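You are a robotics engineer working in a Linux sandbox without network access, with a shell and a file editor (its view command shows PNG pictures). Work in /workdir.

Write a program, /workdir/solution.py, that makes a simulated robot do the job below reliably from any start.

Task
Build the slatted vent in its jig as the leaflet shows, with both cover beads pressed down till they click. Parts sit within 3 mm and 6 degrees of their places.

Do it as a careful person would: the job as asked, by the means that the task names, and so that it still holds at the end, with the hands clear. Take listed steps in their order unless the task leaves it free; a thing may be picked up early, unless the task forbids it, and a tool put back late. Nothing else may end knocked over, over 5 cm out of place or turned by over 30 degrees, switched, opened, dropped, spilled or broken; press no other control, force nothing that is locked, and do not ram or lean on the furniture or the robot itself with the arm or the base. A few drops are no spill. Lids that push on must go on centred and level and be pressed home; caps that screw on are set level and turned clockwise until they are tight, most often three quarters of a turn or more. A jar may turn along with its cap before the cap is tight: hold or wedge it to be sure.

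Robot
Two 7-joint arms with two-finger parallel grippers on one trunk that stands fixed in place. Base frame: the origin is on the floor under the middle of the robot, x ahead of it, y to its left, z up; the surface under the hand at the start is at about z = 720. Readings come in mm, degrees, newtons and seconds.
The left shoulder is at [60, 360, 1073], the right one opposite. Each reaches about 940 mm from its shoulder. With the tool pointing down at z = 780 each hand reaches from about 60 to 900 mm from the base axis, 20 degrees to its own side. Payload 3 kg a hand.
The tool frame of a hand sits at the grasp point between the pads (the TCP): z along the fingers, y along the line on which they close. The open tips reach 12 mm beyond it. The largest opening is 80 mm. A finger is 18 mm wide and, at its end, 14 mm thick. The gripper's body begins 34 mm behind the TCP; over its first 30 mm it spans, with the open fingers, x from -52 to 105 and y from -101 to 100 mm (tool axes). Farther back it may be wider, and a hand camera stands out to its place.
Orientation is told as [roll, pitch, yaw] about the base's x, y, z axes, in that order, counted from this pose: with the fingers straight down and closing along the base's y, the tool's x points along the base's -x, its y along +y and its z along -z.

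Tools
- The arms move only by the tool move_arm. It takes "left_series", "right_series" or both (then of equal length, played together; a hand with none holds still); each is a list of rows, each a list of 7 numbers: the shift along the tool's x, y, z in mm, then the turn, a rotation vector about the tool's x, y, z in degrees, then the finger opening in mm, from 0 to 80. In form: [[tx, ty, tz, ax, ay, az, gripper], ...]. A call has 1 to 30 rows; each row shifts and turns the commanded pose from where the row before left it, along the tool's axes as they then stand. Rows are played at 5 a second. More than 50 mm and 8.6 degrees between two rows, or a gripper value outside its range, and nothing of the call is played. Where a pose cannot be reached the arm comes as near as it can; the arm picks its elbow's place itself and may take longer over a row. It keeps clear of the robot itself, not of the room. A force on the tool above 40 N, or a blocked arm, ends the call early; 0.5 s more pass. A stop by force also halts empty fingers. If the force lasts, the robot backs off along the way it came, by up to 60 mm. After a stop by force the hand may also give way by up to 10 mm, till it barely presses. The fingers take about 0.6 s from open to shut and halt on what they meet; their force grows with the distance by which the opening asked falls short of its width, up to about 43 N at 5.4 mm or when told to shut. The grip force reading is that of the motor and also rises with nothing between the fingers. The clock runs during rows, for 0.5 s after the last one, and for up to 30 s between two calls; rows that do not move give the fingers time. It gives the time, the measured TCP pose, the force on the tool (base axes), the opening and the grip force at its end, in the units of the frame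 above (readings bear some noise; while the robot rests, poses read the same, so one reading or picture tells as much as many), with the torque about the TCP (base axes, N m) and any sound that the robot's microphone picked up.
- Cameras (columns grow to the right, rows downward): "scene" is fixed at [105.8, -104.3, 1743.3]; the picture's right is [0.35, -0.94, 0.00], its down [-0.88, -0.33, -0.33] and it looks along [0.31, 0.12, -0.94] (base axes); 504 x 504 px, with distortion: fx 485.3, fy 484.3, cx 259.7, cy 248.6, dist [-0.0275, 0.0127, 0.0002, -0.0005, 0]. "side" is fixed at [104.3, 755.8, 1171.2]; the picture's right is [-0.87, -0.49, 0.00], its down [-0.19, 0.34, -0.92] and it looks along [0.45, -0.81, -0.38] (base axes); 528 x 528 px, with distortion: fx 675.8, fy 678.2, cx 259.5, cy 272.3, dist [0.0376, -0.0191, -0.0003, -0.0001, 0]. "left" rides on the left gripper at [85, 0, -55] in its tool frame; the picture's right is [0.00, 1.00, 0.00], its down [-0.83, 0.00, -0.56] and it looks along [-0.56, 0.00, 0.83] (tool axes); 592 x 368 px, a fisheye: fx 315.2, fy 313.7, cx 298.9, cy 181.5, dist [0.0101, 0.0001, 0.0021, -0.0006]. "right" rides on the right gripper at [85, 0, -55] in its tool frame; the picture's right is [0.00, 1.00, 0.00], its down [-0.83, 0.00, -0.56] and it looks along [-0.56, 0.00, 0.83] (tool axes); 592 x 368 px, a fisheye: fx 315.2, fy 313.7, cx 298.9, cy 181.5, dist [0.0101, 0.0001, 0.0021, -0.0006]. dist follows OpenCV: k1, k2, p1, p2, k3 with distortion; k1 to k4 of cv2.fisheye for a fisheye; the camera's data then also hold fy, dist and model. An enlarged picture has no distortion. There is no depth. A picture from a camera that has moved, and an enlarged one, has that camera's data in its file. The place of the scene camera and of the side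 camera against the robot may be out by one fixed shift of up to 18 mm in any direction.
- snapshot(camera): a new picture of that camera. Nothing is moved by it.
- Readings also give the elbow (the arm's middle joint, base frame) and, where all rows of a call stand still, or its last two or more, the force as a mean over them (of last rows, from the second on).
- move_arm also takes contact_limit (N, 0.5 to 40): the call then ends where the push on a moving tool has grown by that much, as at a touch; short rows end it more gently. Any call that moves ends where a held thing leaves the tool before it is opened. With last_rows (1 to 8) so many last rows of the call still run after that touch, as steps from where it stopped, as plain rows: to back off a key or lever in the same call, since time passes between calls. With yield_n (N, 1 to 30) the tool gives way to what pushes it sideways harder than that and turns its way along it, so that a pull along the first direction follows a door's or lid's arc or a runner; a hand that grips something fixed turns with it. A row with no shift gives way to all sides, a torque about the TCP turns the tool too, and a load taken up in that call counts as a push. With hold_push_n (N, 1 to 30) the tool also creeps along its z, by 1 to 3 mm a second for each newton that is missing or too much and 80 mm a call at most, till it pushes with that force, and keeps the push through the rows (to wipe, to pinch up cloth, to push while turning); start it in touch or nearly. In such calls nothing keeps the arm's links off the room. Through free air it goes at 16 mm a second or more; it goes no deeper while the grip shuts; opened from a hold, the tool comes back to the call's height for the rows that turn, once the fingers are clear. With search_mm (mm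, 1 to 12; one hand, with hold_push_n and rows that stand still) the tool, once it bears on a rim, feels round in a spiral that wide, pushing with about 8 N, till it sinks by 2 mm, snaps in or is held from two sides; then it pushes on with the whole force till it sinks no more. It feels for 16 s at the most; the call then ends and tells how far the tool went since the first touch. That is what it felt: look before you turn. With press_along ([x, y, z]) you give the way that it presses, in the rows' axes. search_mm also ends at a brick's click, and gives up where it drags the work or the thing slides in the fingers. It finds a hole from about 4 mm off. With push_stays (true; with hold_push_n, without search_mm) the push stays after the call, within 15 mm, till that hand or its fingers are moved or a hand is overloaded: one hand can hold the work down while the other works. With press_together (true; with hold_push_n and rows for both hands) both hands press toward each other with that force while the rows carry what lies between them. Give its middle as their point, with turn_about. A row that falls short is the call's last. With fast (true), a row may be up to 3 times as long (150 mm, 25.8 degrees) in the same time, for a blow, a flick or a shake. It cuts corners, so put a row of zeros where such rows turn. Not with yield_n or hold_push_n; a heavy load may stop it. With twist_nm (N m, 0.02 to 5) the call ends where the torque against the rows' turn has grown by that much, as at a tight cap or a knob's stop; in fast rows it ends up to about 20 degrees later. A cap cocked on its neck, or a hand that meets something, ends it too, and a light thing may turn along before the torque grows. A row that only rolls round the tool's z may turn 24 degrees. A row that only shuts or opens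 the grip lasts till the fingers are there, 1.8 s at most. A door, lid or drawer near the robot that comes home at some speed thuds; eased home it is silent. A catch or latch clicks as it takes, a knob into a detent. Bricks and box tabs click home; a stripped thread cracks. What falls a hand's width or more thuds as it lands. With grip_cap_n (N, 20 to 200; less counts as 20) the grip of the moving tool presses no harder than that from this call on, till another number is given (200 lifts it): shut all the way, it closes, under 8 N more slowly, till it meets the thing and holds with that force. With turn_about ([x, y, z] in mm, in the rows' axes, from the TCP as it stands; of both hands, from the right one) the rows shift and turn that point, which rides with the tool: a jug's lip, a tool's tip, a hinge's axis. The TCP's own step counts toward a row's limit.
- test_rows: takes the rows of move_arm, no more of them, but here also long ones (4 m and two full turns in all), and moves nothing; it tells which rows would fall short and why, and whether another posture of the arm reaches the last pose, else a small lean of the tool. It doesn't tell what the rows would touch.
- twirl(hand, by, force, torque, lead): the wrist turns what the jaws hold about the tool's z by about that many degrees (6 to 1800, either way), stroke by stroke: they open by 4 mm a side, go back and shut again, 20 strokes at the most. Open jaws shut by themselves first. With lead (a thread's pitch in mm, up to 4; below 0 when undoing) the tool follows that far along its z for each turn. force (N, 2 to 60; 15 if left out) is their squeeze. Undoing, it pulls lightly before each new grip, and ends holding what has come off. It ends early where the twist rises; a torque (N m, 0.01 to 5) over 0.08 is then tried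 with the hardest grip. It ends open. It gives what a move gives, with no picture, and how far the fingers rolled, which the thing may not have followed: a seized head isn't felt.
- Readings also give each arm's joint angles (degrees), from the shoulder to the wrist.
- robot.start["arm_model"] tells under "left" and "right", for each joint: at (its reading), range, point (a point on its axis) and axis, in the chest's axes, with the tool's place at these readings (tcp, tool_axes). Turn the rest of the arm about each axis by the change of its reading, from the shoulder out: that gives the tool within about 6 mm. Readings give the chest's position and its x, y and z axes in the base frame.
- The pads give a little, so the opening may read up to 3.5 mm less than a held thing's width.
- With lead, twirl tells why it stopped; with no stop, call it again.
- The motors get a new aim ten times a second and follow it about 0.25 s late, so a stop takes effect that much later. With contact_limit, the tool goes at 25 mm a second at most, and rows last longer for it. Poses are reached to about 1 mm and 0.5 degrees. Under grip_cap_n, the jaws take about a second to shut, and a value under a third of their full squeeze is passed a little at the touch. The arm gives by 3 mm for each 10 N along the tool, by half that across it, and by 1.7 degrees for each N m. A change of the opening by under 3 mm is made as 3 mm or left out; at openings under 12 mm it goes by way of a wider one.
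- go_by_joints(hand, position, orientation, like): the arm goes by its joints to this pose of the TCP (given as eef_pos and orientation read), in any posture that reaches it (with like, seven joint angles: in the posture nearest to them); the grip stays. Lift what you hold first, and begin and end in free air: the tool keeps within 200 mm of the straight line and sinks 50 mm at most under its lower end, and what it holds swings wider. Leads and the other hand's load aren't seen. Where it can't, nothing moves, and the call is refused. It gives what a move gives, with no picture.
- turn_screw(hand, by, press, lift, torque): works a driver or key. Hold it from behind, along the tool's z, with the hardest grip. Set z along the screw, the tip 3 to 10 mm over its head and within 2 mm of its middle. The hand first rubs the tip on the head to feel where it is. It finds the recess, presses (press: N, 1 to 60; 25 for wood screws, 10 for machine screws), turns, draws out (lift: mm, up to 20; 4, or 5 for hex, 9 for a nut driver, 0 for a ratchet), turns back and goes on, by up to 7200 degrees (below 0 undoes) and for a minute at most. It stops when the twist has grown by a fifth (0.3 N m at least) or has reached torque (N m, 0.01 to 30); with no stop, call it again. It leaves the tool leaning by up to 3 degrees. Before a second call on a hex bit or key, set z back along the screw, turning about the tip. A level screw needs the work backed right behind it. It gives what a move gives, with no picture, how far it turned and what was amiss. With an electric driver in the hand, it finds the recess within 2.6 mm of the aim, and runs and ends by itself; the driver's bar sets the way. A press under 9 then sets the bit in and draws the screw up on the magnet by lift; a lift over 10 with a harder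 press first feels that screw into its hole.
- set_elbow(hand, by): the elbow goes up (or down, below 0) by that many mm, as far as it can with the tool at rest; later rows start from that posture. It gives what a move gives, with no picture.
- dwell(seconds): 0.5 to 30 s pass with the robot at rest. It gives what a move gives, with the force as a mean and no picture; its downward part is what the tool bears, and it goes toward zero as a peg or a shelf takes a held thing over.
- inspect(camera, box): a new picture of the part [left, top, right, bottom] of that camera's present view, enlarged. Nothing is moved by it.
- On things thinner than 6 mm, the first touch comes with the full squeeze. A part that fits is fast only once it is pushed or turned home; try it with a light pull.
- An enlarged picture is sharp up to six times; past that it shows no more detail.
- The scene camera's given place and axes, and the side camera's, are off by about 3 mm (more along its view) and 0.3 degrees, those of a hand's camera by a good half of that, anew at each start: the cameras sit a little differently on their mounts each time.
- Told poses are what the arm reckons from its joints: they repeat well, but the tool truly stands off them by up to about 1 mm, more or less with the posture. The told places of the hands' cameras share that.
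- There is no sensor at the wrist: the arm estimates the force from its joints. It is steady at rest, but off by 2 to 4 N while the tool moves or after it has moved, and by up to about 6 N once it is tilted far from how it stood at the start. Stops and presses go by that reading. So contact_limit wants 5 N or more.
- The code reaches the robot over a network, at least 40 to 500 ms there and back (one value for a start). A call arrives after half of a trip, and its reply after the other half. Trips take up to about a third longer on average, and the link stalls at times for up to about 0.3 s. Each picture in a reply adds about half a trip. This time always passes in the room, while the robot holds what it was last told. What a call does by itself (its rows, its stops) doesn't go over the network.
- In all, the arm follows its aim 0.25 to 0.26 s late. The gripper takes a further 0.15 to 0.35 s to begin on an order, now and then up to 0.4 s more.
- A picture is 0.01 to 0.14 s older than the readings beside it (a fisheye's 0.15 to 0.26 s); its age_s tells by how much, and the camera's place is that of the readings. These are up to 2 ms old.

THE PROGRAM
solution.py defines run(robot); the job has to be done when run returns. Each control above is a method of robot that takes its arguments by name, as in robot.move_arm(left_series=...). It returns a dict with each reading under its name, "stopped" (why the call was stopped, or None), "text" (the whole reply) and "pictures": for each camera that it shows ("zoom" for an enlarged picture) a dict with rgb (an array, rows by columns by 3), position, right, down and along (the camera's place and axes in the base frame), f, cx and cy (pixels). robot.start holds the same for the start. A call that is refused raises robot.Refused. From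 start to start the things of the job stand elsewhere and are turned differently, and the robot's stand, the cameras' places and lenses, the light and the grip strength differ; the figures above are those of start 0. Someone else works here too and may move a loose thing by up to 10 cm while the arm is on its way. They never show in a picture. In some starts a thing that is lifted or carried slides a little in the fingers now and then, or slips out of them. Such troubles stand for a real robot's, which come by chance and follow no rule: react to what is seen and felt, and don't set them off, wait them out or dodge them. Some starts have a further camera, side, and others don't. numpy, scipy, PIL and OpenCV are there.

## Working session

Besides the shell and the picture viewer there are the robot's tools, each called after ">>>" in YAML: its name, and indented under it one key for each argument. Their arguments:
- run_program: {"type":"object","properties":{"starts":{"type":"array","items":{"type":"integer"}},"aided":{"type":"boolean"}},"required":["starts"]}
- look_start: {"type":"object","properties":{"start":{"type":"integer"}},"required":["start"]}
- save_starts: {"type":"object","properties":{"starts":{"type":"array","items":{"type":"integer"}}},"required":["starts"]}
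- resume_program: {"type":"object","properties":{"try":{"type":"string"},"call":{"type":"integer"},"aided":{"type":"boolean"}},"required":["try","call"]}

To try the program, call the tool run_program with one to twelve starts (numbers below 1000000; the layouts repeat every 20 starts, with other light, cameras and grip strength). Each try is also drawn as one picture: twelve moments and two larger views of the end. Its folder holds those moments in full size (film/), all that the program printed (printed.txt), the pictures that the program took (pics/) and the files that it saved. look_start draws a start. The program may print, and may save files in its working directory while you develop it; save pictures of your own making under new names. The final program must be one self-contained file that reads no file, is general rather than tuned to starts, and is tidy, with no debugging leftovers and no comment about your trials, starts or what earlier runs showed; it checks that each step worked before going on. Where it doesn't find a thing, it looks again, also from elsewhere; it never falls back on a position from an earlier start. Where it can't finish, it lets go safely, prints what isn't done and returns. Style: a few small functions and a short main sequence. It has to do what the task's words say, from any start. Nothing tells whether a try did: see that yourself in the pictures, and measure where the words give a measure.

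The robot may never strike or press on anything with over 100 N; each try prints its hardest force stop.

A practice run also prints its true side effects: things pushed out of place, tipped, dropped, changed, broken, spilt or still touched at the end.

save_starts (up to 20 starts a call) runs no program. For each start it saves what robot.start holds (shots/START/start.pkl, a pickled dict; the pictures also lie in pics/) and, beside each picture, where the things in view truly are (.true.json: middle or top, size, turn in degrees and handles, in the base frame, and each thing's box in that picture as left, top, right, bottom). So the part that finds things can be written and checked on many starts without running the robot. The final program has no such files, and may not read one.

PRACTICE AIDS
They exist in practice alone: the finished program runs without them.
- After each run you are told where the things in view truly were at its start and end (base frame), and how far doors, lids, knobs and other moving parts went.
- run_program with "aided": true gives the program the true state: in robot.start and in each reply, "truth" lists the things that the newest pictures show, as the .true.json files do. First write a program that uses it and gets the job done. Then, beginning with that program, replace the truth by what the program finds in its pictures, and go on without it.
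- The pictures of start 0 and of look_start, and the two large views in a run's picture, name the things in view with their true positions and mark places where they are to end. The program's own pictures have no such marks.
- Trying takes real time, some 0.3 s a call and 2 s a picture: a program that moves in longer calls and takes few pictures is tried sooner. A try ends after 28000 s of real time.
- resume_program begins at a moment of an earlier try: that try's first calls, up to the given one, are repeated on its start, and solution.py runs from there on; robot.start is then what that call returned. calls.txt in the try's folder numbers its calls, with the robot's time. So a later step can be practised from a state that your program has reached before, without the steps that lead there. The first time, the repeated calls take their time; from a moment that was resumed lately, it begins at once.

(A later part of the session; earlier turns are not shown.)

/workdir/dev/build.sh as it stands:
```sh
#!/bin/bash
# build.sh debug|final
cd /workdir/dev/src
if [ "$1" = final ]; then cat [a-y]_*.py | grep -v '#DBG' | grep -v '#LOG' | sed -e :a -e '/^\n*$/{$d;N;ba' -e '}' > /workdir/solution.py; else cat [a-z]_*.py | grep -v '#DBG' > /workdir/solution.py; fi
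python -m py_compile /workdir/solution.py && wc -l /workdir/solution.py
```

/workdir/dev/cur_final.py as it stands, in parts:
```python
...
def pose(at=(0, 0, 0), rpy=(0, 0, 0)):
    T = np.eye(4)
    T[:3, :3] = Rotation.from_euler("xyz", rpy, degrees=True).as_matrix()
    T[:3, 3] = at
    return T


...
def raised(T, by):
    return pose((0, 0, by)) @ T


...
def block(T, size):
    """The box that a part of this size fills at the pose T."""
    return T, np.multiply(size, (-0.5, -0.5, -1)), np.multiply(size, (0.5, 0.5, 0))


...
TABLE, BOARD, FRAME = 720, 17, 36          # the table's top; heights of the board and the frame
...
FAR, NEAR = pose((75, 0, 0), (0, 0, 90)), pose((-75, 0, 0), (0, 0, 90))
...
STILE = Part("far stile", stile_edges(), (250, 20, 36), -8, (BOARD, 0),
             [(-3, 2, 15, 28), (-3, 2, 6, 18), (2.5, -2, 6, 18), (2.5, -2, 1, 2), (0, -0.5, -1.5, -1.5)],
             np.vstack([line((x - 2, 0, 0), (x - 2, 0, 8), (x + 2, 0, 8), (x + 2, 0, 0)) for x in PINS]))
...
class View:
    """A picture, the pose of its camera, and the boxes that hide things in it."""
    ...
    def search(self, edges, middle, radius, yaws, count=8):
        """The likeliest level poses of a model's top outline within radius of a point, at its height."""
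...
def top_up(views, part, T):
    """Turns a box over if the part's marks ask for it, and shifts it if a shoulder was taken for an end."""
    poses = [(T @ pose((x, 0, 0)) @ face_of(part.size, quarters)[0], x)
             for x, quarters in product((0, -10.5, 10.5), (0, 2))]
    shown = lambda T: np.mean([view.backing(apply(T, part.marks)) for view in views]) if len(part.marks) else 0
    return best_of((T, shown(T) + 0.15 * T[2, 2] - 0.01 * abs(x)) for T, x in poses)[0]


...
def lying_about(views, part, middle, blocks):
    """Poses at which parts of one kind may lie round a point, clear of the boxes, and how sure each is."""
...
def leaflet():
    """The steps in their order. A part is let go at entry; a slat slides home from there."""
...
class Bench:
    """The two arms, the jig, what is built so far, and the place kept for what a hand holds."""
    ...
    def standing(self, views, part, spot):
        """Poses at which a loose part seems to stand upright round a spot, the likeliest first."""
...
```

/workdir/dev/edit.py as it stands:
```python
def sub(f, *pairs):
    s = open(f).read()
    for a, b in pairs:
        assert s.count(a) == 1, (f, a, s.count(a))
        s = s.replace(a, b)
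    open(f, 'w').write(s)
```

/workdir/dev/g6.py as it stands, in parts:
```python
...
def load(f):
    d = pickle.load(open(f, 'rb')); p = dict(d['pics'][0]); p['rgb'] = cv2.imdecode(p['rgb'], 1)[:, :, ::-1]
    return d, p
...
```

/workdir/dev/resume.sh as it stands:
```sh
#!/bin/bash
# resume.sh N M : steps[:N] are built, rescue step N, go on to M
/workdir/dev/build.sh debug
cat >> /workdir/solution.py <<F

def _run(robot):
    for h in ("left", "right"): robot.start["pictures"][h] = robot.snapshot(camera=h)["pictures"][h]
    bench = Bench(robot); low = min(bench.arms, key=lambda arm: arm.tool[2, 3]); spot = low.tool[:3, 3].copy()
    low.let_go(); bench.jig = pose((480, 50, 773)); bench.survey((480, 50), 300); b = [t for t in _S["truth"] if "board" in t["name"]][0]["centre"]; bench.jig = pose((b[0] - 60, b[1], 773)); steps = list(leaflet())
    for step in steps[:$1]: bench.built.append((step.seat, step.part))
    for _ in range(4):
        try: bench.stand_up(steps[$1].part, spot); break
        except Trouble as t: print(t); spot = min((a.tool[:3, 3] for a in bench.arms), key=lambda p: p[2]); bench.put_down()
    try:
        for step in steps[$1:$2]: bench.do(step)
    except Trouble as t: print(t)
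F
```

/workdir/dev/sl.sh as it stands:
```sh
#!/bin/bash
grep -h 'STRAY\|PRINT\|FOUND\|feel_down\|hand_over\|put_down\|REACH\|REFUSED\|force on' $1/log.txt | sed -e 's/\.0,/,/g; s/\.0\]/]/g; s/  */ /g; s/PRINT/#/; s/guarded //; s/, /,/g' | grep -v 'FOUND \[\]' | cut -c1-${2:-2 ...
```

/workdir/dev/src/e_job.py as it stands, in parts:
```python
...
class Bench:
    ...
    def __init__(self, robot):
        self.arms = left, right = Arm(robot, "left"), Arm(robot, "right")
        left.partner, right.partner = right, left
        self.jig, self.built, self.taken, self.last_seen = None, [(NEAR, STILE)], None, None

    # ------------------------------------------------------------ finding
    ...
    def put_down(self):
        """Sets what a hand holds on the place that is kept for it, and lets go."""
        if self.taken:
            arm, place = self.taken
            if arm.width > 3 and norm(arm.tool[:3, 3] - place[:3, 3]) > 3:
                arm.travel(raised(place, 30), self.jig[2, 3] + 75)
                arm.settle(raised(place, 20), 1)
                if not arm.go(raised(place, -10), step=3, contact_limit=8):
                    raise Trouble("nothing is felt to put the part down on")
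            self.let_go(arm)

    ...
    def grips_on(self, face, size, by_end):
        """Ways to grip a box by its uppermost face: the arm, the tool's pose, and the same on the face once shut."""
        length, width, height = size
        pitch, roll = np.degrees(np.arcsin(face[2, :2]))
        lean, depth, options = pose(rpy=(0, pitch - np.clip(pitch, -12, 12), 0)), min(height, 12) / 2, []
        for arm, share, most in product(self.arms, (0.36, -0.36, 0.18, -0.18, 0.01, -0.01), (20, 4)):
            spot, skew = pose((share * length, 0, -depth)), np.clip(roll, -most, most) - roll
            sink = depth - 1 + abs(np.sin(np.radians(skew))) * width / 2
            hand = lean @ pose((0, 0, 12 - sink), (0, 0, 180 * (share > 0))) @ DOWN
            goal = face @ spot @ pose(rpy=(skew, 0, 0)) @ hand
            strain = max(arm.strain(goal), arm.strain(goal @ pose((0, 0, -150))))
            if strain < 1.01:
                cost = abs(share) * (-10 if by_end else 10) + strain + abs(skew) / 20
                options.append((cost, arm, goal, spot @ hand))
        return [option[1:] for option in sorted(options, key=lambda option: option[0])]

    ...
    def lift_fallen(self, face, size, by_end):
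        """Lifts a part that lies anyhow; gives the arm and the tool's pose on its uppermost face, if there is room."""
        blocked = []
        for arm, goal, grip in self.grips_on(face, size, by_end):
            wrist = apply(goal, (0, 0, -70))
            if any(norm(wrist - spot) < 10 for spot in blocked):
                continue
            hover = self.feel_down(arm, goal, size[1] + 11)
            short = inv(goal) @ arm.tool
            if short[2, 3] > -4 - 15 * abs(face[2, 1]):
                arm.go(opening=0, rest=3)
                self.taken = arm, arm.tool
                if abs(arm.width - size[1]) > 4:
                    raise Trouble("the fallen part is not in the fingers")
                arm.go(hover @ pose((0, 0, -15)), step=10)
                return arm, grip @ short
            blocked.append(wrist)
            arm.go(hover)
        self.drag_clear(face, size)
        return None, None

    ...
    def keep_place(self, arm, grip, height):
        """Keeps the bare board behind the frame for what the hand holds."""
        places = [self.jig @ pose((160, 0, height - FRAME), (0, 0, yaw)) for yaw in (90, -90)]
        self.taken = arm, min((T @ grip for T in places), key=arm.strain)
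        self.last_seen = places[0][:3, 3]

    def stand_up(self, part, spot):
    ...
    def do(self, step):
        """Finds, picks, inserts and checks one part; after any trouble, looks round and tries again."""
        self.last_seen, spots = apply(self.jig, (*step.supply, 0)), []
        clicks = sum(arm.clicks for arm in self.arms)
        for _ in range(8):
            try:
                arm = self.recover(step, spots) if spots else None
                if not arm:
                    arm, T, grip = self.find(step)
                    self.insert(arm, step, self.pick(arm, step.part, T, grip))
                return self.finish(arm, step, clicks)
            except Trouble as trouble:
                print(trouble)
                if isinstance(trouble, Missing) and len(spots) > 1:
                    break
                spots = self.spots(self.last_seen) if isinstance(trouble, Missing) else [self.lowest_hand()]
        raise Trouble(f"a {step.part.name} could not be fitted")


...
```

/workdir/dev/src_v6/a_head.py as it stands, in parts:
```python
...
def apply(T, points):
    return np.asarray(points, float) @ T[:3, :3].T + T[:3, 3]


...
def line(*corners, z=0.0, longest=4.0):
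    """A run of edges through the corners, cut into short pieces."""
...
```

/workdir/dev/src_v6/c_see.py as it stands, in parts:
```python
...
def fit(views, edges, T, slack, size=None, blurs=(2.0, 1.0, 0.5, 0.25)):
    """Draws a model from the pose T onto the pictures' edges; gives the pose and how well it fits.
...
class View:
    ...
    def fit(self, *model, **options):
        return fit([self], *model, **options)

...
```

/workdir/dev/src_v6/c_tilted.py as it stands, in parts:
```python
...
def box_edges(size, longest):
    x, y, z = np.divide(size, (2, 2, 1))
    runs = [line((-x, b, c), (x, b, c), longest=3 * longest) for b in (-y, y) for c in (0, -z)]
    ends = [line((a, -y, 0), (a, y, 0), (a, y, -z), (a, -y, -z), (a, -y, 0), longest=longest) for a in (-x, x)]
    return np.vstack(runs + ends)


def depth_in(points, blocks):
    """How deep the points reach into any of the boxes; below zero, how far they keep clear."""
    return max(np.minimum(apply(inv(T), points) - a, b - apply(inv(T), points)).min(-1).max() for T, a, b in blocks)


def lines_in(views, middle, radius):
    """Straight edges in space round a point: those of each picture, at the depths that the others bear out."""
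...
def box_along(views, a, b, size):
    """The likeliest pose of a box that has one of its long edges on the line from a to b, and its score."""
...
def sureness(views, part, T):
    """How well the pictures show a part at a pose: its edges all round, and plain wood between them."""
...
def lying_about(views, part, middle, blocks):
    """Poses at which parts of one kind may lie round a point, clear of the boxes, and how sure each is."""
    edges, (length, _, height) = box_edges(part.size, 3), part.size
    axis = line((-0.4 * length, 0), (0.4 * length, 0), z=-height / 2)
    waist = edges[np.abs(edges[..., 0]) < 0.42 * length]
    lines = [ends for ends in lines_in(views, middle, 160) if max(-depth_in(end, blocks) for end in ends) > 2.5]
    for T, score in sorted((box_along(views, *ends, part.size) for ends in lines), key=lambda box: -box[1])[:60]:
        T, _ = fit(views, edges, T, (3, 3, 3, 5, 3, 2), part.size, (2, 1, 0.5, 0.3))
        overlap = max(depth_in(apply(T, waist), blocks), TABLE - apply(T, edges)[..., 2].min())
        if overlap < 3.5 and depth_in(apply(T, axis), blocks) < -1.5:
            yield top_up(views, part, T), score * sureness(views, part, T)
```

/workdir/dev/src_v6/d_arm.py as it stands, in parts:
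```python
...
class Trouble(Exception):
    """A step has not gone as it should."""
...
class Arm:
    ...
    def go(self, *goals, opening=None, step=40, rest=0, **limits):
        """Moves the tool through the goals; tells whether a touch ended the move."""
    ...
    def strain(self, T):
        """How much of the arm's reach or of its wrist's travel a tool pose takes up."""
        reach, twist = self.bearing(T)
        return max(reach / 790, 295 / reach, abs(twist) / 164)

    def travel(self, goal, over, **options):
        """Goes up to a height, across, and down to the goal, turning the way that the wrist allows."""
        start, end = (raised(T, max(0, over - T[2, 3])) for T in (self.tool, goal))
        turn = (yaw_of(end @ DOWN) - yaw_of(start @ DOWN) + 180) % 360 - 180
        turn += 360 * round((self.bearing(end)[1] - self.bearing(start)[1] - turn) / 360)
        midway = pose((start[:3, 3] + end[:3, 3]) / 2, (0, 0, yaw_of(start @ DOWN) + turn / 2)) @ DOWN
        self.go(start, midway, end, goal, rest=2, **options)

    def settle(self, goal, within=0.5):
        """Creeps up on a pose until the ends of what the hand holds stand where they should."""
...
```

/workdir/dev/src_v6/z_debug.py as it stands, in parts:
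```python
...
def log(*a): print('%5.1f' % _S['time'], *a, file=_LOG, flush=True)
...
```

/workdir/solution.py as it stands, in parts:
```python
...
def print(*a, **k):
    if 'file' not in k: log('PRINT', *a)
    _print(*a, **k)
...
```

```bash
cd /workdir/runs; for s in 515 519; do echo == $s; sed -n '/DROP 9/,$p' 037_start$s/log.txt | grep -v "LOOK\|best\|SIGHT" | head -9 | cut -c1-260; done; echo == 502; ../dev/sl.sh 037_start502 190 | grep -v "force on\|feel_down" | head -40; echo == 505;  ../dev/sl.sh 037_start505 190 | grep -v "changed by" | head -28
```

```text
== 515
634.1 PRINT DROP 9 carry 9
659.3    FOUND 0.46
659.3    STRAY bead views 88 spot [640.  15. 810.] -> [640. -39. 782.  -2.  -0.  67.] | bead est-true [-0.1 -0.7  0. ] tilt 0 TRUTH []
688.2    guarded feel_down left [-0.24 -0.3   0.25 -0.12  0.12  0.15] False
693.7    REACH right hand row 7 (row 7: the arm is stretched; short by 12.0 mm and 0.0 degrees)
694.6    REACH right hand row 1 (row 1: the arm is stretched; short by 12.0 mm and 0.0 degrees)
696.5    REACH right hand row 1 (row 1: the arm is stretched; short by 6.0 mm and 1.0 degrees)
698.5    REACH right hand row 1 (row 1: the arm is stretched; short by 4.0 mm and 1.0 degrees)
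698.5 PRINT right arm falls 3 mm short
== 519
700.2 PRINT DROP 9 carry 5
723.7    FOUND 0.49
723.7    STRAY bead views 89 spot [589.  12. 812.] -> [589. -32. 777.   6.   4. -37.] | bead est-true [-1.5 -1.2  0.2] tilt 6 TRUTH [([591.0, -30.0, 772.0], -37.0, 6)]
751.1    guarded feel_down left [ 0.54  0.55  0.06 -0.25  0.07  0.31] False
758.8    REACH right hand row 17 (row 17: the arm is stretched; short by 9.0 mm and 4.0 degrees)
760.0    REACH right hand row 1 (row 1: the arm is stretched; short by 29.0 mm and 2.0 degrees)
761.0    REACH right hand row 1 (row 1: the arm is stretched; short by 11.0 mm and 1.0 degrees)
761.9    REACH right hand row 1 (row 1: the arm is stretched; short by 30.0 mm and 2.0 degrees)
763.0    REACH right hand row 1 (row 1: the arm is stretched; short by 27.0 mm and 2.0 degrees)
== 502
191.8 # DROP 4 carry 10
214.3 FOUND 0.72
214.3 STRAY slat views 35 spot [462. 29. 836.] -> [462. 63. 776. -65. 16. 149.] | slat est-true [ 0.6 -1.3 0.1] tilt 66 TRUTH [([471,77,769],90,66)]
245.6 # the fallen part is not in the fingers
271.7 FOUND 0.75
271.7 STRAY slat views 39 spot [514. 57. 799.] -> [460. 65. 776. -67. 16. 147.] | slat est-true [ 0.6 -1.3 0.9] tilt 68 TRUTH [([470,79,768],90,68)]
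303.2 # the fallen part is not in the fingers
329.4 STRAY slat views 43 spot [513. 58. 799.] -> None TRUTH [([470,79,768],90,68)]
400.1 # DROP 5 carry 12
428.0 FOUND 0.74
428.0 STRAY slat views 57 spot [449. -23. 818.] -> [450. -25. 777. -90. -0. 177.] | slat est-true [2. 0.4 1.2] tilt 90 TRUTH [([449,-8,776],-92,90),([466,81,767],90,69)]
460.0 hand_over left [-0.7 -0.28 0.14 0. 0.14 0.28] False
476.9 put_down left [-0.54 0.08 -9.97 0.1 0.06 -0.02] True
543.8 # DROP 6 carry 10
567.8 FOUND 0.74
567.8 STRAY slat views 71 spot [445. 141. 835.] -> [427. 141. 765. -88. -16. 160.] | slat est-true [ 0.7 -1. 1.1] tilt 89 TRUTH [([432,158,763],-15,89),([466,81,767],90,69)]
585.6 # the fallen part is not in the fingers
607.6 FOUND 0.70
607.6 STRAY slat views 75 spot [390. 173. 792.] -> [433. 142. 764. -88. -14. 164.] | slat est-true [-0.4 -0.3 1.6] tilt 88 TRUTH [([438,159,762],-8,88),([465,82,767],90,69)]
644.8 hand_over left [ 0.48 -0.71 -0.14 -0.3 -0.28 -0. ] False
664.1 put_down left [ 0.03 -0.78 -9.71 -0.1 -0.06 0.2 ] True
933.0 # no slat is to be seen
959.2 STRAY slat views 125 spot [501. 325. 773.] -> None TRUTH [([464,83,766],90,70)]
977.6 STRAY slat views 128 spot [401. 300. 773.] -> None TRUTH [([464,83,766],90,70)]
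998.4 STRAY slat views 131 spot [601. 300. 773.] -> None TRUTH [([464,83,766],90,70)]
1019.5 STRAY slat views 134 spot [402. 510. 773.] -> None TRUTH [([464,83,766],90,70)]
1040.5 STRAY slat views 137 spot [602. 510. 773.] -> None TRUTH [([464,83,766],90,70)]
1061.4 STRAY slat views 140 spot [401. 90. 773.] -> None TRUTH [([464,83,766],90,70)]
1083.4 STRAY slat views 143 spot [601. 90. 773.] -> None TRUTH [([464,83,766],90,70)]
1109.5 STRAY slat views 146 spot [ 400. -120. 773.] -> None TRUTH [([464,83,766],90,70)]
1130.8 STRAY slat views 149 spot [ 600. -120. 773.] -> None TRUTH [([464,83,766],90,70)]
1150.5 STRAY slat views 152 spot [ 399. -330. 773.] -> None TRUTH [([464,83,766],90,70)]
1170.4 STRAY slat views 155 spot [ 599. -330. 773.] -> None TRUTH [([464,83,766],90,70)]
1358.1 # no slat is to be seen
1358.1 # a slat could not be fitted. Not fitted: slat,cover bead,cover bead
== 505
220.6 # DROP 4 carry 12
253.7 FOUND 0.70
253.7 STRAY slat views 35 spot [552. -94. 816.] -> [ 559. -69. 767. 78. 16. -175.] | slat est-true [ 0.7 -0.3 0. ] tilt 100 TRUTH [([561,-86,764],-140,100)]
268.5 feel_down left [ -0.52 -0.26 -33.4 0.08 0.3 -0.11] True
280.9 feel_down left [ 1.06 -1.13 -5.35 -0.34 -0.05 0.13] True
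282.9 # the fallen part is not in the fingers
311.6 FOUND 0.72
311.6 STRAY slat views 39 spot [609. -85. 793.] -> [ 560. -71. 769. 76. 15. -179.] | slat est-true [ 0.2 -0.1 0.5] tilt 103 TRUTH [([561,-88,764],-135,103)]
325.2 feel_down left [ -1.24 -0.57 -34.44 0.12 0. -0.03] True
337.8 feel_down left [ 0.3 -0.36 -7.6 -0.22 0.1 -0.05] True
339.8 # the fallen part is not in the fingers
366.4 FOUND 0.71
366.4 STRAY slat views 43 spot [608. -92. 795.] -> [ 560. -71. 768. 76. 15. -179.] | slat est-true [ 0.3 -0.1 0.2] tilt 103 TRUTH [([561,-88,764],-135,103)]
380.3 feel_down left [ -0.97 -0.54 -34.61 -0.08 -0.3 -0.06] True
392.7 feel_down left [ 1.08 1. -7.86 -0.5 -0.21 -0.03] True
405.2 feel_down left [ -0.27 -0.16 -31.97 0.26 0.1 0.09] True
418.8 feel_down left [-0.16 -0.07 -4.72 -0.18 -0.09 0.19] True
425.0 # the fallen part is not in the fingers
452.1 FOUND 0.70
452.1 STRAY slat views 47 spot [606. -81. 798.] -> [ 557. -73. 768. 75. 15. -178.] | slat est-true [-0.4 0.1 0.7] tilt 103 TRUTH [([559,-90,763],-134,103)]
466.1 feel_down left [ -0.64 0.33 -35.25 -0.05 -0.01 -0.33] True
478.8 feel_down left [-0.48 -0.1 -9.29 0.17 0.01 0.07] True
491.0 feel_down left [ -0.31 -0.3 -32.89 -0.01 0.04 -0.41] True
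503.5 feel_down left [ 0.63 -0.51 -5.02 -0.37 -0.11 -0.01] True
504.9 call 287 stop: stopped in row 1 (right hand): the force on the tool passed its limit heard: None [605.6,-84.3,793.1] [2.3,-1.9,0.9]
504.9 # right arm stopped: stopped in row 1 (right hand): the force on the tool passed its limit at 40 N (the readings are from after the stop); the commanded pose is now the measured one
530.6 FOUND 0.69
530.6 STRAY slat views 51 spot [606. -84. 793.] -> [561. -75. 762. 89. 15. 179.] | slat est-true [0.5 0.1 0.3] tilt 90 TRUTH [([560,-93,761],-180,90)]
```

```bash
cd /workdir/runs; sed -n '/v041/,/STRAY/p' 037_start502/log.txt | cut -c1-170; cd ../dev; ./build.sh final >/dev/null; cp ../solution.py cur_final.py; cat > g9.py <<'EOF'
import sys, glob, pickle, importlib.util, numpy as np, cv2
spec = importlib.util.spec_from_file_location('S', '/workdir/dev/cur_final.py'); S = importlib.util.module_from_spec(spec); spec.loader.exec_module(S)
from numpy.linalg import inv, norm
np.set_printoptions(precision=2, suppress=True, linewidth=200)
from scipy.spatial.transform import Rotation
def _p(T): return np.r_[T[:3, 3], Rotation.from_matrix(T[:3, :3]).as_euler('xyz', degrees=True)].round()
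run, last, x, y = sys.argv[1], int(sys.argv[2]), float(sys.argv[3]), float(sys.argv[4])
views, ims = [], []
for n in range(last - 2, last + 1):
    d = pickle.load(open(glob.glob(f'/workdir/runs/{run}/v{n:03d}_*')[0], 'rb')); p = dict(d['pics'][0]); p['rgb'] = cv2.imdecode(p['rgb'], 1)[:, :, ::-1]
    views.append(S.View(p, d['eye'], list(d['blocks']))); ims.append(cv2.resize(p['rgb'][:, :, ::-1], (430, 430)))
cv2.imwrite('v.png', np.hstack(ims))
b = S.Bench.__new__(S.Bench); b.jig = d['jig']; parts = {q.name: q for q in (S.STILE, S.RAIL, S.SLAT, S.BEAD)}; b.built = [(T, parts[n]) for T, n in d['built']]
part = list(S.leaflet())[len(b.built) - 1].part; spot = np.array([x, y, 800])
st = b.standing(views, part, spot); print('standing', [_p(T) for T in st])
blocks = b.blocks() + [S.block(T, part.size) for T in st]
for T, sure in sorted(S.lying_about(views, part, np.array([x, y, 765]), blocks), key=lambda f: -f[1])[:6]: print(_p(T), '%.2f' % sure)
EOF
python g9.py 037_start502 43 513 58
```

```text
318.9 LOOK v041 call 216 survey l w 79.6 [452.8  58.4 973.   -0.2  -0.2   0.3] [ 21  -1  16 136   1  45  37]
323.7 LOOK v042 call 220 survey l w 79.6 [474.  103.8 972.8  -0.1   0.  -50.1] [ 19  -3  12 137   1  45 -19]
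329.4 LOOK v043 call 224 survey l w 79.6 [474.1  11.7 972.9  -0.1   0.1  50. ] [ 87   9 -48 127   9  48  84]
329.4    SIGHT slat [-12. -85. -18.  -0.  -0.  -0.] q 0.62 3 | rail est-true [-11.8  22.3 -16.5] tilt 0
329.4    STRAY slat views 43 spot [513.  58. 799.] -> None  TRUTH [([470.0, 79.0, 768.0], 90.0, 68)]
standing [array([438.,   5., 756.,  -0.,  -0.,  -0.])]
[369.  96. 806.  11.   1.  90.] 0.36
[458.  -2. 779.  84.   2. 180.] 0.35
[368.  91. 803.  11.  -2.  90.] 0.34
[369.  68. 804.  11.  -0.  90.] 0.33
[597.  32. 832. -42. -11. 100.] 0.32
[445. 190. 775.  13.   1. 179.] 0.32
```

View /workdir/dev/v.png

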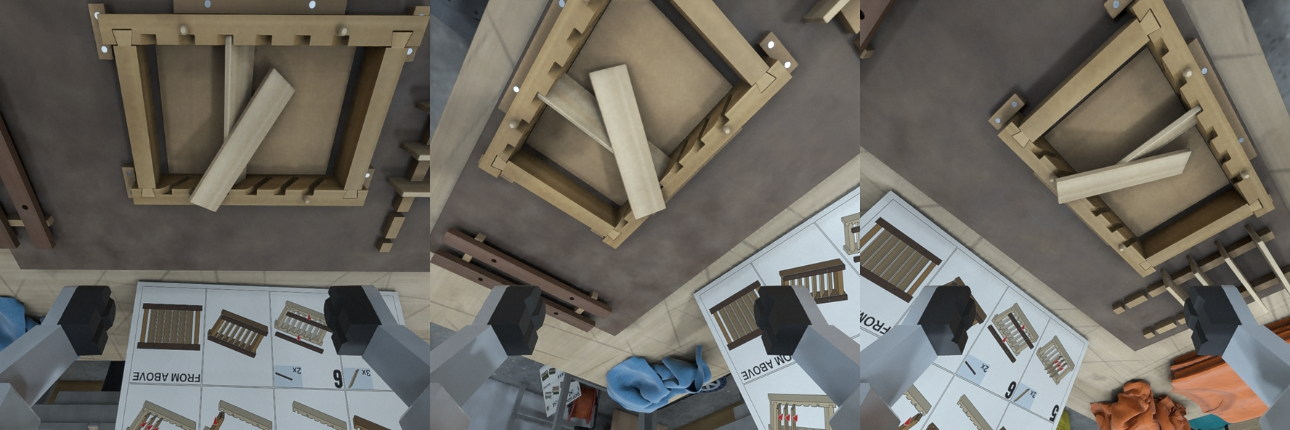

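```bash
cd /workdir/dev; cat >> g9.py <<'EOF'
edges, (length, _, height) = S.box_edges(part.size, 3), part.size
axis = S.line((-0.4 * length, 0), (0.4 * length, 0), z=-height / 2); waist = edges[np.abs(edges[..., 0]) < 0.42 * length]
lines = [e for e in S.lines_in(views, np.array([x, y, 765]), 160) if max(-S.depth_in(end, blocks) for end in e) > 2.5]
out = []
for T, score in sorted((S.box_along(views, *e, part.size) for e in lines), key=lambda b: -b[1])[:60]:
    T, _ = S.fit(views, edges, T, (3, 3, 3, 5, 3, 2), part.size, (2, 1, 0.5, 0.3))
    out.append((score * S.sureness(views, part, T), _p(T), [round(S.depth_in(S.apply(T, waist), [k]), 1) for k in blocks], S.depth_in(S.apply(T, axis), blocks)))
print('--')
for o in sorted(out, key=lambda o: -o[0])[:4]: print('%.2f' % o[0], o[1], np.array(o[2]), '%.1f' % o[3])
print([(t['centre'], t['yaw'], t['tilt']) for t in d['truth'] if 'slat' in t['name']])
EOF
python g9.py 037_start502 43 513 58 | sed -n '/--/,$p'; python g9.py 037_start502 140 401 90 | cut -c1-250
```

```text
--
0.75 [481.  90. 762. 113.  16. 146.] [-31.4   1.1 -44.6 -69.1   0.2 -31.3] -1.3
0.75 [481.  90. 762. 113.  16. 146.] [-31.4   1.1 -44.6 -69.1   0.2 -31.3] -1.3
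0.72 [460.  66. 775. -67.  16. 146.] [-31.4   1.1 -44.6 -69.1   0.2 -31.3] -1.3
0.71 [460.  66. 775.  67. -16. -34.] [-31.4   1.1 -44.6 -69.1   0.2 -31.3] -1.3
[([395.0, 325.0, 754.0], 0.0, 0), ([437.0, 325.0, 754.0], 0.0, 0), ([479.0, 325.0, 754.0], 0.0, 0), ([521.0, 325.0, 754.0], 0.0, 0), ([449.0, 75.0, 756.0], 90.0, 40), ([470.0, 79.0, 768.0], 90.0, 68)]
standing []
[443. 154. 780.  76.  -0.  -0.] 0.53
[435. 160. 788. -86.  -2.  -0.] 0.49
[354.  74. 806.  -4.  11. -91.] 0.48
[437.   3. 788.  66.  -3.   2.] 0.47
[435.  32. 788. -88.  -2.   0.] 0.40
[424. 129. 824. -88.   0. 179.] 0.40
--
0.59 [ 438.  188.  775. -101.   -7.   -1.] [   1.9  -24.1 -161.1    0.5  -66.9  -89.9 -112.8   -0.7  -20.9] 2.6
0.56 [444. 188. 771.  95.   1. 179.] [  -4.2  -18.1 -161.7   -0.4  -66.   -88.9 -111.9   -0.2  -20. ] -0.9
0.56 [454.  70. 773. -69.  15. 146.] [-26.3   2.3 -48.6 -63.2   0.2  -9.7 -32.7 -31.7  -8.8] -1.4
0.56 [475.  95. 761. 111.  15. 146.] [-26.3   2.3 -48.6 -63.2   0.2  -9.7 -32.7 -31.7  -8.8] -1.4
[([450.0, 165.0, 756.0], -90.0, 40), ([450.0, 135.0, 756.0], 90.0, 40), ([450.0, 15.0, 756.0], -90.0, 40), ([451.0, 45.0, 756.0], 90.0, 40), ([449.0, 75.0, 756.0], 90.0, 40), ([464.0, 83.0, 766.0], 90.0, 70)]
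```

View /workdir/dev/v.png

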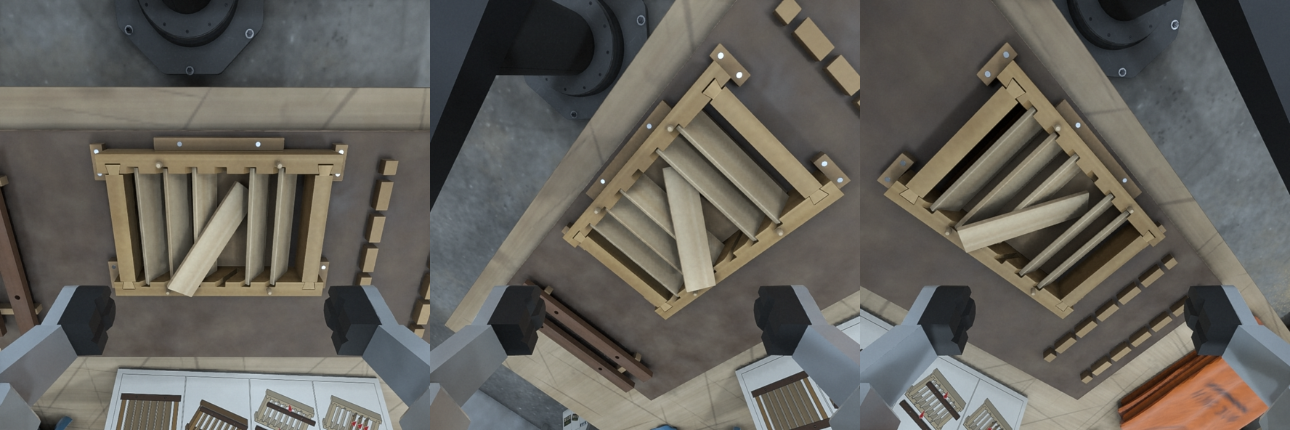

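```bash
cd /workdir/dev; cat > g10.py <<'EOF'
import sys, re, glob, pickle, importlib.util, numpy as np, cv2
cv2.setNumThreads(1)
spec = importlib.util.spec_from_file_location('S', '/workdir/dev/cur_final.py'); S = importlib.util.module_from_spec(spec); spec.loader.exec_module(S)
from numpy.linalg import inv, norm
from multiprocessing import Pool
parts = {q.name: q for q in (S.STILE, S.RAIL, S.SLAT, S.BEAD)}
def one(case):
    run, key, last, spot = case; views = []
    for n in range(last - 2, last + 1):
        d = pickle.load(open(glob.glob(f'{run}/v{n:03d}_*')[0], 'rb')); p = dict(d['pics'][0]); p['rgb'] = cv2.imdecode(p['rgb'], 1)[:, :, ::-1]
        views.append(S.View(p, d['eye'], list(d['blocks'])))
    if 'built' not in d or not d['truth']: return None
    b = S.Bench.__new__(S.Bench); b.jig = d['jig']; b.built = [(T, parts[n]) for T, n in d['built']]
    part = [q for q in parts.values() if key in q.name][0]
    blocks = b.blocks() + [S.block(T, part.size) for T in b.standing(views, part, spot)]
    edges, (length, _, height) = S.box_edges(part.size, 3), part.size
    axis = S.line((-0.4 * length, 0), (0.4 * length, 0), z=-height / 2); waist = edges[np.abs(edges[..., 0]) < 0.42 * length]
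    lines = [e for e in S.lines_in(views, np.array([*spot[:2], 765]), 160) if max(-S.depth_in(end, blocks) for end in e) > 2.5]
    out = []
    for T, score in sorted((S.box_along(views, *e, part.size) for e in lines), key=lambda b: -b[1])[:60]:
        T, _ = S.fit(views, edges, T, (3, 3, 3, 5, 3, 2), part.size, (2, 1, 0.5, 0.3))
        overlap = max(S.depth_in(S.apply(T, waist), blocks), S.TABLE - S.apply(T, edges)[..., 2].min())
        if overlap < 5: out.append((S.top_up(views, part, T), score * S.sureness(views, part, T), overlap, S.depth_in(S.apply(T, axis), blocks)))
    return run, key, last, spot, b.jig, blocks, out, [t for t in d['truth'] if key in t['name']]
if __name__ == '__main__':
    cases = []
    for f in sorted(glob.glob('/workdir/runs/0*/log.txt')):
        if int(f.split('/')[-2][:3]) < 28: continue
        for l in open(f):
            m = re.search(r'STRAY (\w+) views (\d+) spot \[(.*?)\]', l)
            if m: cases.append((f[:-8], m[1], int(m[2]), np.array(m[3].split(), float)))
    print(len(cases), flush=True)
    with Pool(4) as P: R = [r for r in P.map(one, cases, 1) if r]
    pickle.dump(R, open('g10.pkl', 'wb')); print(len(R))
EOF
nproc; (OMP_NUM_THREADS=1 OPENBLAS_NUM_THREADS=1 nohup python g10.py > g10.out 2>&1 &) ; cd src; PYTHONPATH=.. python - <<'EOF'
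from edit import sub
sub('d_arm.py',
 ("    def travel(self, goal, over, **options):", '''    def effort(self, T):
        """The strain of a pose in which the tool may lean, so that the wrist stands off to one side."""
        return max(self.strain(T), self.strain(T @ pose((0, 0, -150))))

    def travel(self, goal, over, **options):'''))
sub('e_job.py',
 ("""            strain = max(arm.strain(goal), arm.strain(goal @ pose((0, 0, -150))))
            if strain < 1.01:
                cost = abs(share) * (-10 if by_end else 10) + strain + abs(skew) / 20
""", """            if arm.effort(goal) < 1.01:
                cost = abs(share) * (-10 if by_end else 10) + arm.effort(goal) + abs(skew) / 20
"""),
 ("""                arm.settle(raised(place, 20), 1)
                if not arm.go(raised(place, -10), step=3, contact_limit=8):
                    raise Trouble("nothing is felt to put the part down on")
""", """                with suppress(Trouble):
                    arm.settle(raised(place, 20), 1)
                arm.go(raised(arm.tool, -45), step=3, contact_limit=8)
"""),
 ('''        """Keeps the bare board behind the frame for what the hand holds."""
        places = [self.jig @ pose((160, 0, height - FRAME), (0, 0, yaw)) for yaw in (90, -90)]
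        self.taken = arm, min((T @ grip for T in places), key=arm.strain)
        self.last_seen = places[0][:3, 3]
''', '''        """Keeps a bare patch of the board for what the hand holds: behind the frame, or where the rails stood."""
        patches = [(160, 0, 90), (140, 40 * arm.side, 90)] + [(50, -185, 0)] * (len(self.built) > 3)
        places = [min((self.jig @ pose((x, y, height - FRAME), (0, 0, yaw + turn)) for turn in (0, 180)),
                      key=lambda T: arm.effort(T @ grip)) for x, y, yaw in patches]
        place = min(places, key=lambda T: max(arm.effort(T @ grip), 0.97))
        self.taken, self.last_seen = (arm, place @ grip), place[:3, 3]
'''),
 ("        blocked = []\n", "        blocked = list(self.missed)\n"),
 ("""                if abs(arm.width - size[1]) > 4:
                    raise Trouble("the fallen part is not in the fingers")
""", """                if abs(arm.width - size[1]) > 4:
                    self.missed.append(wrist)
                    raise Trouble("the fallen part is not in the fingers")
"""),
 ("        self.jig, self.built, self.taken, self.last_seen = None, [(NEAR, STILE)], None, None\n",
  "        self.jig, self.built, self.taken, self.last_seen, self.missed = None, [(NEAR, STILE)], None, None, []\n"),
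 ("        self.last_seen, spots = apply(self.jig, (*step.supply, 0)), []\n",
  "        self.last_seen, self.missed, spots = apply(self.jig, (*step.supply, 0)), [], []\n"),
 ("        for _ in range(8):\n            try:\n", "        for _ in range(10):\n            try:\n"))
EOF
sleep 5; cat ../g10.out
```

```text
2
211
```

```bash
cd /workdir/dev/src; sed -i 's/(140, 40 \* arm.side, 90)/(145, 30 * arm.side, 90)/' e_job.py; grep -n "145, 30" e_job.py; cd ..; cat > g11.py <<'EOF'
import pickle, importlib.util, numpy as np
spec = importlib.util.spec_from_file_location('S', '/workdir/dev/cur_final.py'); S = importlib.util.module_from_spec(spec); spec.loader.exec_module(S)
from numpy.linalg import inv, norm
parts = {q.name: q for q in (S.STILE, S.RAIL, S.SLAT, S.BEAD)}
R = pickle.load(open('g10.pkl', 'rb'))
def decide(r, ax, cl, ov):
    run, key, last, spot, jig, blocks, out, truth = r; blocks = list(blocks); part = [q for q in parts.values() if key in q.name][0]
    for T, sure, overlap, axis in sorted(out, key=lambda o: -o[1]):
        if overlap >= ov or axis >= ax: continue
        rest = T[2, 3] - part.size[2] - (jig[2, 3] - S.FRAME - S.BOARD)
        ready = T[2, 2] > 0.997 and np.abs(np.subtract(part.rests, rest)).min() < 2.5
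        seated = any(norm((jig @ step.seat - T)[:3, 3]) < 4 for step in S.leaflet() if step.part is part)
        clear = S.depth_in(S.apply(T, (0, 0, -part.size[2] / 2)), blocks) < cl
        if ready or seated: blocks.append(S.block(T, part.size))
        elif clear and sure > (0.54 if part is S.SLAT else 0.42) + 0.18 * (S.apply(inv(jig), T[:3, 3])[0] > 235):
            c = S.apply(T, (0, 0, -part.size[2] / 2)); miss = min([norm(c - t['centre']) for t in truth] or [99])
            return 'good' if miss < 7 else 'false'
    return 'none'
base = [decide(r, -1.5, -1.5, 3.5) for r in R]
print({k: base.count(k) for k in set(base)})
for ax, cl, ov in ((-1, -1.5, 3.5), (-0.3, -1.5, 3.5), (0.5, -1.5, 3.5), (-0.3, -0.8, 3.5), (-0.3, -1.5, 4.5)):
    new = [decide(r, ax, cl, ov) for r in R]
    print(ax, cl, ov, {k: new.count(k) for k in set(new)}, [(r[0][-12:], r[2], a, b) for r, a, b in zip(R, base, new) if a != b])
EOF
for i in $(seq 56); do [ -f g10.pkl ] && break; sleep 10; done; cat g10.out
```

```text
336:        patches = [(160, 0, 90), (145, 30 * arm.side, 90)] + [(50, -185, 0)] * (len(self.built) > 3)
211
```

```bash
cd /workdir/dev; for i in $(seq 57); do [ -f g10.pkl ] && break; sleep 10; done; cat g10.out; [ -f g10.pkl ] && python g11.py
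```

```text
211
211
{'false': 9, 'good': 118, 'none': 84}
-1 -1.5 3.5 {'false': 10, 'good': 119, 'none': 82} [('031_start254', 99, 'good', 'false'), ('037_start502', 43, 'none', 'good'), ('037_start502', 140, 'none', 'good')]
-0.3 -1.5 3.5 {'false': 11, 'good': 118, 'none': 82} [('031_start254', 99, 'good', 'false'), ('037_start502', 43, 'none', 'good'), ('037_start502', 140, 'none', 'false')]
0.5 -1.5 3.5 {'false': 11, 'good': 118, 'none': 82} [('031_start254', 99, 'good', 'false'), ('037_start502', 43, 'none', 'good'), ('037_start502', 140, 'none', 'false')]
-0.3 -0.8 3.5 {'false': 11, 'good': 118, 'none': 82} [('031_start254', 99, 'good', 'false'), ('037_start502', 43, 'none', 'good'), ('037_start502', 140, 'none', 'false')]
-0.3 -1.5 4.5 {'false': 12, 'good': 118, 'none': 81} [('029_start229', 61, 'none', 'false'), ('031_start254', 99, 'good', 'false'), ('037_start502', 43, 'none', 'good'), ('037_start502', 140, 'none', 'false')]
```

```bash
cd /workdir/dev; sed -i 's/depth_in(apply(T, axis), blocks) < -1.5:/depth_in(apply(T, axis), blocks) < -1:/' src/c_tilted.py; cat >> g11.py <<'EOF'
from scipy.spatial.transform import Rotation
def _p(T): return np.r_[T[:3, 3], Rotation.from_matrix(T[:3, :3]).as_euler('xyz', degrees=True)].round().astype(int).tolist()
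print('==')
for r in R:
    k = decide(r, -1, -1.5, 3.5); run, key, last, spot, jig, blocks, out, truth = r; part = [q for q in parts.values() if key in q.name][0]
    strays = [t for t in truth if t['tilt'] not in (0, 1, 39, 40, 41) and norm(np.array(t['centre'][:2]) - spot[:2]) < 150]
    if k == 'false' or (k == 'none' and strays):
        near = lambda o: min([norm(S.apply(o[0], (0, 0, -part.size[2] / 2)) - t['centre']) for t in strays] or [99])
        o = max([o for o in out if o[2] < 3.5 and o[3] < -1], key=lambda o: o[1], default=None); g = max([o for o in out if near(o) < 7], key=lambda o: o[1], default=None)
        print(k, run[-12:], key, last, [(np.int_(t['centre']).tolist(), t['tilt']) for t in strays], 'top', o and (_p(inv(jig) @ o[0]), np.round(o[1:], 2).tolist()), 'true', g and np.round(g[1:], 2).tolist())
EOF
python g11.py | sed -n '/==/,$p' | cut -c1-200
```

```text
==
none 028_start215 bead 89 [([642, -313, 724], 180)] top ([-94, -201, -36, 11, -2, 90], [0.28, 0.81, -9.13]) true [0.66, 0.57, 4.37]
none 028_start215 bead 95 [([642, -313, 724], 180)] top ([39, -271, -27, -84, 0, 180], [0.35, 1.62, -2.57]) true [0.64, 0.08, 4.34]
none 028_start215 bead 101 [([642, -313, 724], 180)] top ([19, -316, -37, -14, -1, -1], [0.25, -3.21, -18.77]) true [0.67, 0.03, 4.5]
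none 028_start215 bead 107 [([642, -313, 724], 180)] top ([39, -271, -27, -84, 0, 180], [0.33, 1.39, -2.84]) true [0.68, 0.02, 4.42]
none 028_start215 bead 113 [([642, -313, 724], 180)] top ([40, -270, -27, -85, 0, 180], [0.3, 1.31, -2.39]) true [0.62, 0.17, 4.4]
none 028_start215 bead 119 [([642, -313, 724], 180)] top ([36, -346, -23, 0, -7, -179], [0.26, -0.94, -5.18]) true [0.64, 0.03, 4.5]
none 028_start215 bead 125 [([642, -313, 724], 180)] top ([39, -270, -27, -86, 0, 180], [0.33, 0.98, -2.4]) true [0.61, 0.07, 4.35]
false 028_start224 bead 125 [] top ([104, -4, 3, 64, 0, 90], [0.47, -8.52, -14.43]) true None
false 028_start224 bead 128 [] top ([106, -5, 3, 71, 0, 90], [0.48, -9.51, -16.59]) true None
false 028_start224 bead 131 [] top ([107, -5, 3, 71, 0, 90], [0.46, -10.08, -17.34]) true None
false 028_start224 bead 134 [] top ([108, -5, 3, 71, 0, 90], [0.5, -10.57, -18.34]) true None
false 028_start224 bead 137 [] top ([277, 50, -35, -51, 2, -92], [0.49, 0.66, -95.7]) true None
false 028_start224 bead 140 [] top ([109, -5, 2, 72, 0, 90], [0.46, -12.29, -19.92]) true None
none 028_start229 slat 63 [([501, 154, 770], 42), ([501, 135, 759], 90)] top ([1, 53, 12, -39, -1, -179], [0.54, -10.66, -7.41]) true [0.54, -10.66, -7.41]
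none 028_start229 slat 78 [([500, 133, 752], 101)] top ([5, 97, 4, -89, -4, 0], [0.53, -1.48, -6.98]) true [0.0, -6.62, -15.3]
none 028_start229 slat 93 [([501, 163, 761], 42), ([500, 133, 752], 101)] top ([5, 63, 4, -90, 4, 180], [0.51, 0.5, -7.58]) true [0.48, 0.48, -7.3]
false 028_start229 slat 108 [([501, 163, 761], 42), ([500, 133, 752], 101)] top ([-14, 97, 8, -89, -4, -1], [0.55, -0.06, -3.21]) true [0.48, -10.02, -7.35]
none 028_start229 slat 111 [([501, 163, 761], 42), ([500, 133, 752], 101)] top ([1, 62, 3, -40, -2, -178], [0.51, -10.08, -7.45]) true [0.51, -10.08, -7.45]
none 029_start229 slat 19 [([501, 154, 770], 42), ([501, 135, 759], 90)] top ([1, 52, 12, -39, 0, -180], [0.53, -10.49, -6.98]) true [0.53, -10.49, -6.98]
none 029_start229 slat 38 [([501, 163, 760], 42), ([500, 133, 752], 101)] top ([2, 61, 2, -40, -3, -178], [0.53, -9.62, -7.1]) true [0.53, -9.62, -7.1]
false 029_start229 slat 57 [([501, 163, 761], 42), ([500, 133, 752], 101)] top ([6, 61, 5, 88, -4, 0], [0.56, -2.26, -8.03]) true [0.48, -8.91, -6.29]
none 029_start229 slat 61 [([503, 176, 761], 42), ([502, 146, 752], 100)] top ([-6, 76, 1, 88, 1, 0], [0.52, 3.26, -2.2]) true [0.43, 0.05, -7.12]
none 029_start229 slat 80 [([504, 176, 761], 42), ([503, 146, 752], 101)] top ([-14, -7, 11, -88, -2, 0], [0.51, -5.28, -7.64]) true [0.5, 0.87, -3.86]
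none 029_start229 slat 99 [([505, 176, 761], 42), ([505, 146, 752], 101)] top ([-11, -9, 8, 86, 3, -180], [0.5, -0.67, -3.81]) true [0.49, 0.39, -4.95]
false 029_start229 slat 114 [([499, 150, 763], 82), ([505, 176, 761], 42), ([505, 147, 752], 101)] top ([-9, 110, 6, -88, -3, -1], [0.55, -0.64, -2.42]) true [0.47, 0.88, -2.78]
false 031_start254 slat 99 [([399, 135, 756], 140)] top ([-7, 99, -2, 90, 1, 180], [0.55, 1.96, -1.22]) true None
none 037_start502 slat 143 [([464, 83, 766], 70)] top ([4, -20, -1, -69, 15, 146], [0.45, 1.57, -1.77]) true [0.45, 1.57, -1.77]
```

```bash
cd /workdir/runs; grep -A1 "DROP 9" 037_start519/log.txt | cut -c1-60; grep -B1 "STRAY bead" 037_start519/log.txt | head -1; grep "LOOK v089" 037_start519/log.txt | cut -c1-50; grep "LOOK v088" 037_start515/log.txt | cut -c1-50; grep "LOOK v035" 037_start502/log.txt 037_start505/log.txt | cut -c1-70; cd ../dev; ./resume.sh 9 11
```

```text
700.2 PRINT DROP 9 carry 5
707.9 LOOK v086 call 450 survey l w 80.0 [506.6 138.7 913.  
723.7    FOUND 0.49
723.7 LOOK v089 call 462 survey l w 80.0 [550.1 -3
659.3 LOOK v088 call 476 survey l w 80.0 [601.3 -3
037_start502/log.txt:214.3 LOOK v035 call 156 survey l w 79.6 [433.8 -
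037_start505/log.txt:253.7 LOOK v035 call 160 survey r w 79.9 [ 513.4 
1009 /workdir/solution.py
```

>>> resume_program:
  try: "037_start519"
  call: 462
  aided: true

```text
start 519: the program ran to its end; ended at 921 s after 110 calls; force stops 0; side effects: none; picture: runs/038_start519/film.png
truly, at the start (base frame, mm): far vent stile middle [710.0, 140.0, 759.0], turned -90.0 degrees; dovetailed rail middle [518.0, -55.0, 755.0], turned -108.0 degrees; dovetailed rail middle [693.0, -50.0, 755.0], turned -90.0 degrees; vent slat middle [495.0, 375.0, 754.0], turned 0.0 degrees; vent slat middle [537.0, 375.0, 754.0], turned 0.0 degrees; vent slat middle [579.0, 375.0, 754.0], turned 0.0 degrees; vent slat middle [621.0, 375.0, 754.0], turned 0.0 degrees; vent slat middle [663.0, 375.0, 754.0], turned 0.0 degrees; vent slat middle [705.0, 375.0, 754.0], turned 0.0 degrees; walnut cover bead middle [590.0, -118.0, 753.0], turned 0.0 degrees; walnut cover bead middle [590.0, -165.0, 753.0], turned 0.0 degrees; near vent stile middle [475.0, 140.0, 759.0], turned -90.0 degrees; vent kit board middle [610.0, 140.0, 734.0], turned -90.0 degrees; folded orange t-shirt middle [620.0, 711.0, 749.0], turned -89.0 degrees; folded orange t-shirt middle [626.0, 703.0, 729.0], turned -91.0 degrees
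truly, at the end (base frame, mm): far vent stile middle [625.0, 140.0, 759.0], turned -90.0 degrees; dovetailed rail middle [549.0, 31.0, 755.0], turned -90.0 degrees; dovetailed rail middle [549.0, 247.0, 755.0], turned -90.0 degrees; vent slat middle [549.0, 124.0, 756.0], turned 90.0 degrees; vent slat middle [548.0, 94.0, 756.0], turned 90.0 degrees; vent slat middle [549.0, 214.0, 756.0], turned 90.0 degrees; vent slat middle [548.0, 154.0, 756.0], turned 90.0 degrees; vent slat middle [549.0, 184.0, 756.0], turned 90.0 degrees; vent slat middle [550.0, 64.0, 756.0], turned -90.0 degrees; walnut cover bead middle [474.0, 139.0, 778.0], turned 90.0 degrees; walnut cover bead middle [625.0, 140.0, 778.0], turned -90.0 degrees; near vent stile middle [474.0, 139.0, 759.0], turned -90.0 degrees; vent kit board middle [609.0, 140.0, 734.0], turned -90.0 degrees; folded orange t-shirt middle [620.0, 711.0, 749.0], turned -89.0 degrees; folded orange t-shirt middle [626.0, 703.0, 729.0], turned -91.0 degrees; vent leaflet middle [914.0, 172.0, 853.0], turned -83.0 degrees
calls 110 pics 18 sim 920 real 176
```

>>> resume_program:
  try: "037_start515"
  call: 476
  aided: true

```text
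start 515: the program ran to its end; ended at 822 s after 99 calls; force stops 0; side effects: none; picture: runs/039_start515/film.png
truly, at the start (base frame, mm): far vent stile middle [760.0, 40.0, 759.0], turned -90.0 degrees; dovetailed rail middle [648.0, -304.0, 738.0], turned 90.0 degrees; dovetailed rail middle [743.0, -150.0, 755.0], turned -90.0 degrees; vent slat middle [545.0, 275.0, 754.0], turned 0.0 degrees; vent slat middle [587.0, 275.0, 754.0], turned 0.0 degrees; vent slat middle [629.0, 275.0, 754.0], turned 0.0 degrees; vent slat middle [671.0, 275.0, 754.0], turned 0.0 degrees; vent slat middle [713.0, 275.0, 754.0], turned 0.0 degrees; vent slat middle [755.0, 275.0, 754.0], turned 0.0 degrees; walnut cover bead middle [640.0, -218.0, 753.0], turned 0.0 degrees; walnut cover bead middle [640.0, -265.0, 753.0], turned 0.0 degrees; near vent stile middle [525.0, 40.0, 759.0], turned -90.0 degrees; vent kit board middle [660.0, 40.0, 734.0], turned -90.0 degrees
truly, at the end (base frame, mm): far vent stile middle [676.0, 41.0, 759.0], turned -90.0 degrees; dovetailed rail middle [600.0, 148.0, 755.0], turned 90.0 degrees; dovetailed rail middle [601.0, -68.0, 755.0], turned -90.0 degrees; vent slat middle [600.0, 25.0, 756.0], turned 90.0 degrees; vent slat middle [601.0, -5.0, 756.0], turned 90.0 degrees; vent slat middle [600.0, -35.0, 756.0], turned 90.0 degrees; vent slat middle [600.0, 115.0, 756.0], turned 90.0 degrees; vent slat middle [600.0, 55.0, 756.0], turned 90.0 degrees; vent slat middle [600.0, 85.0, 756.0], turned -90.0 degrees; walnut cover bead middle [525.0, 40.0, 778.0], turned 90.0 degrees; walnut cover bead middle [676.0, 41.0, 778.0], turned 90.0 degrees; near vent stile middle [525.0, 40.0, 759.0], turned -90.0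 degrees; vent kit board middle [660.0, 40.0, 734.0], turned -90.0 degrees; folded orange t-shirt middle [670.0, 611.0, 749.0], turned -89.0 degrees; folded orange t-shirt middle [676.0, 603.0, 729.0], turned -91.0 degrees; vent leaflet middle [968.0, 41.0, 853.0], turned -90.0 degrees
calls 99 pics 18 sim 822 real 164
```

```bash
cd /workdir/dev; ./resume.sh 4 5
```

```text
1009 /workdir/solution.py
```

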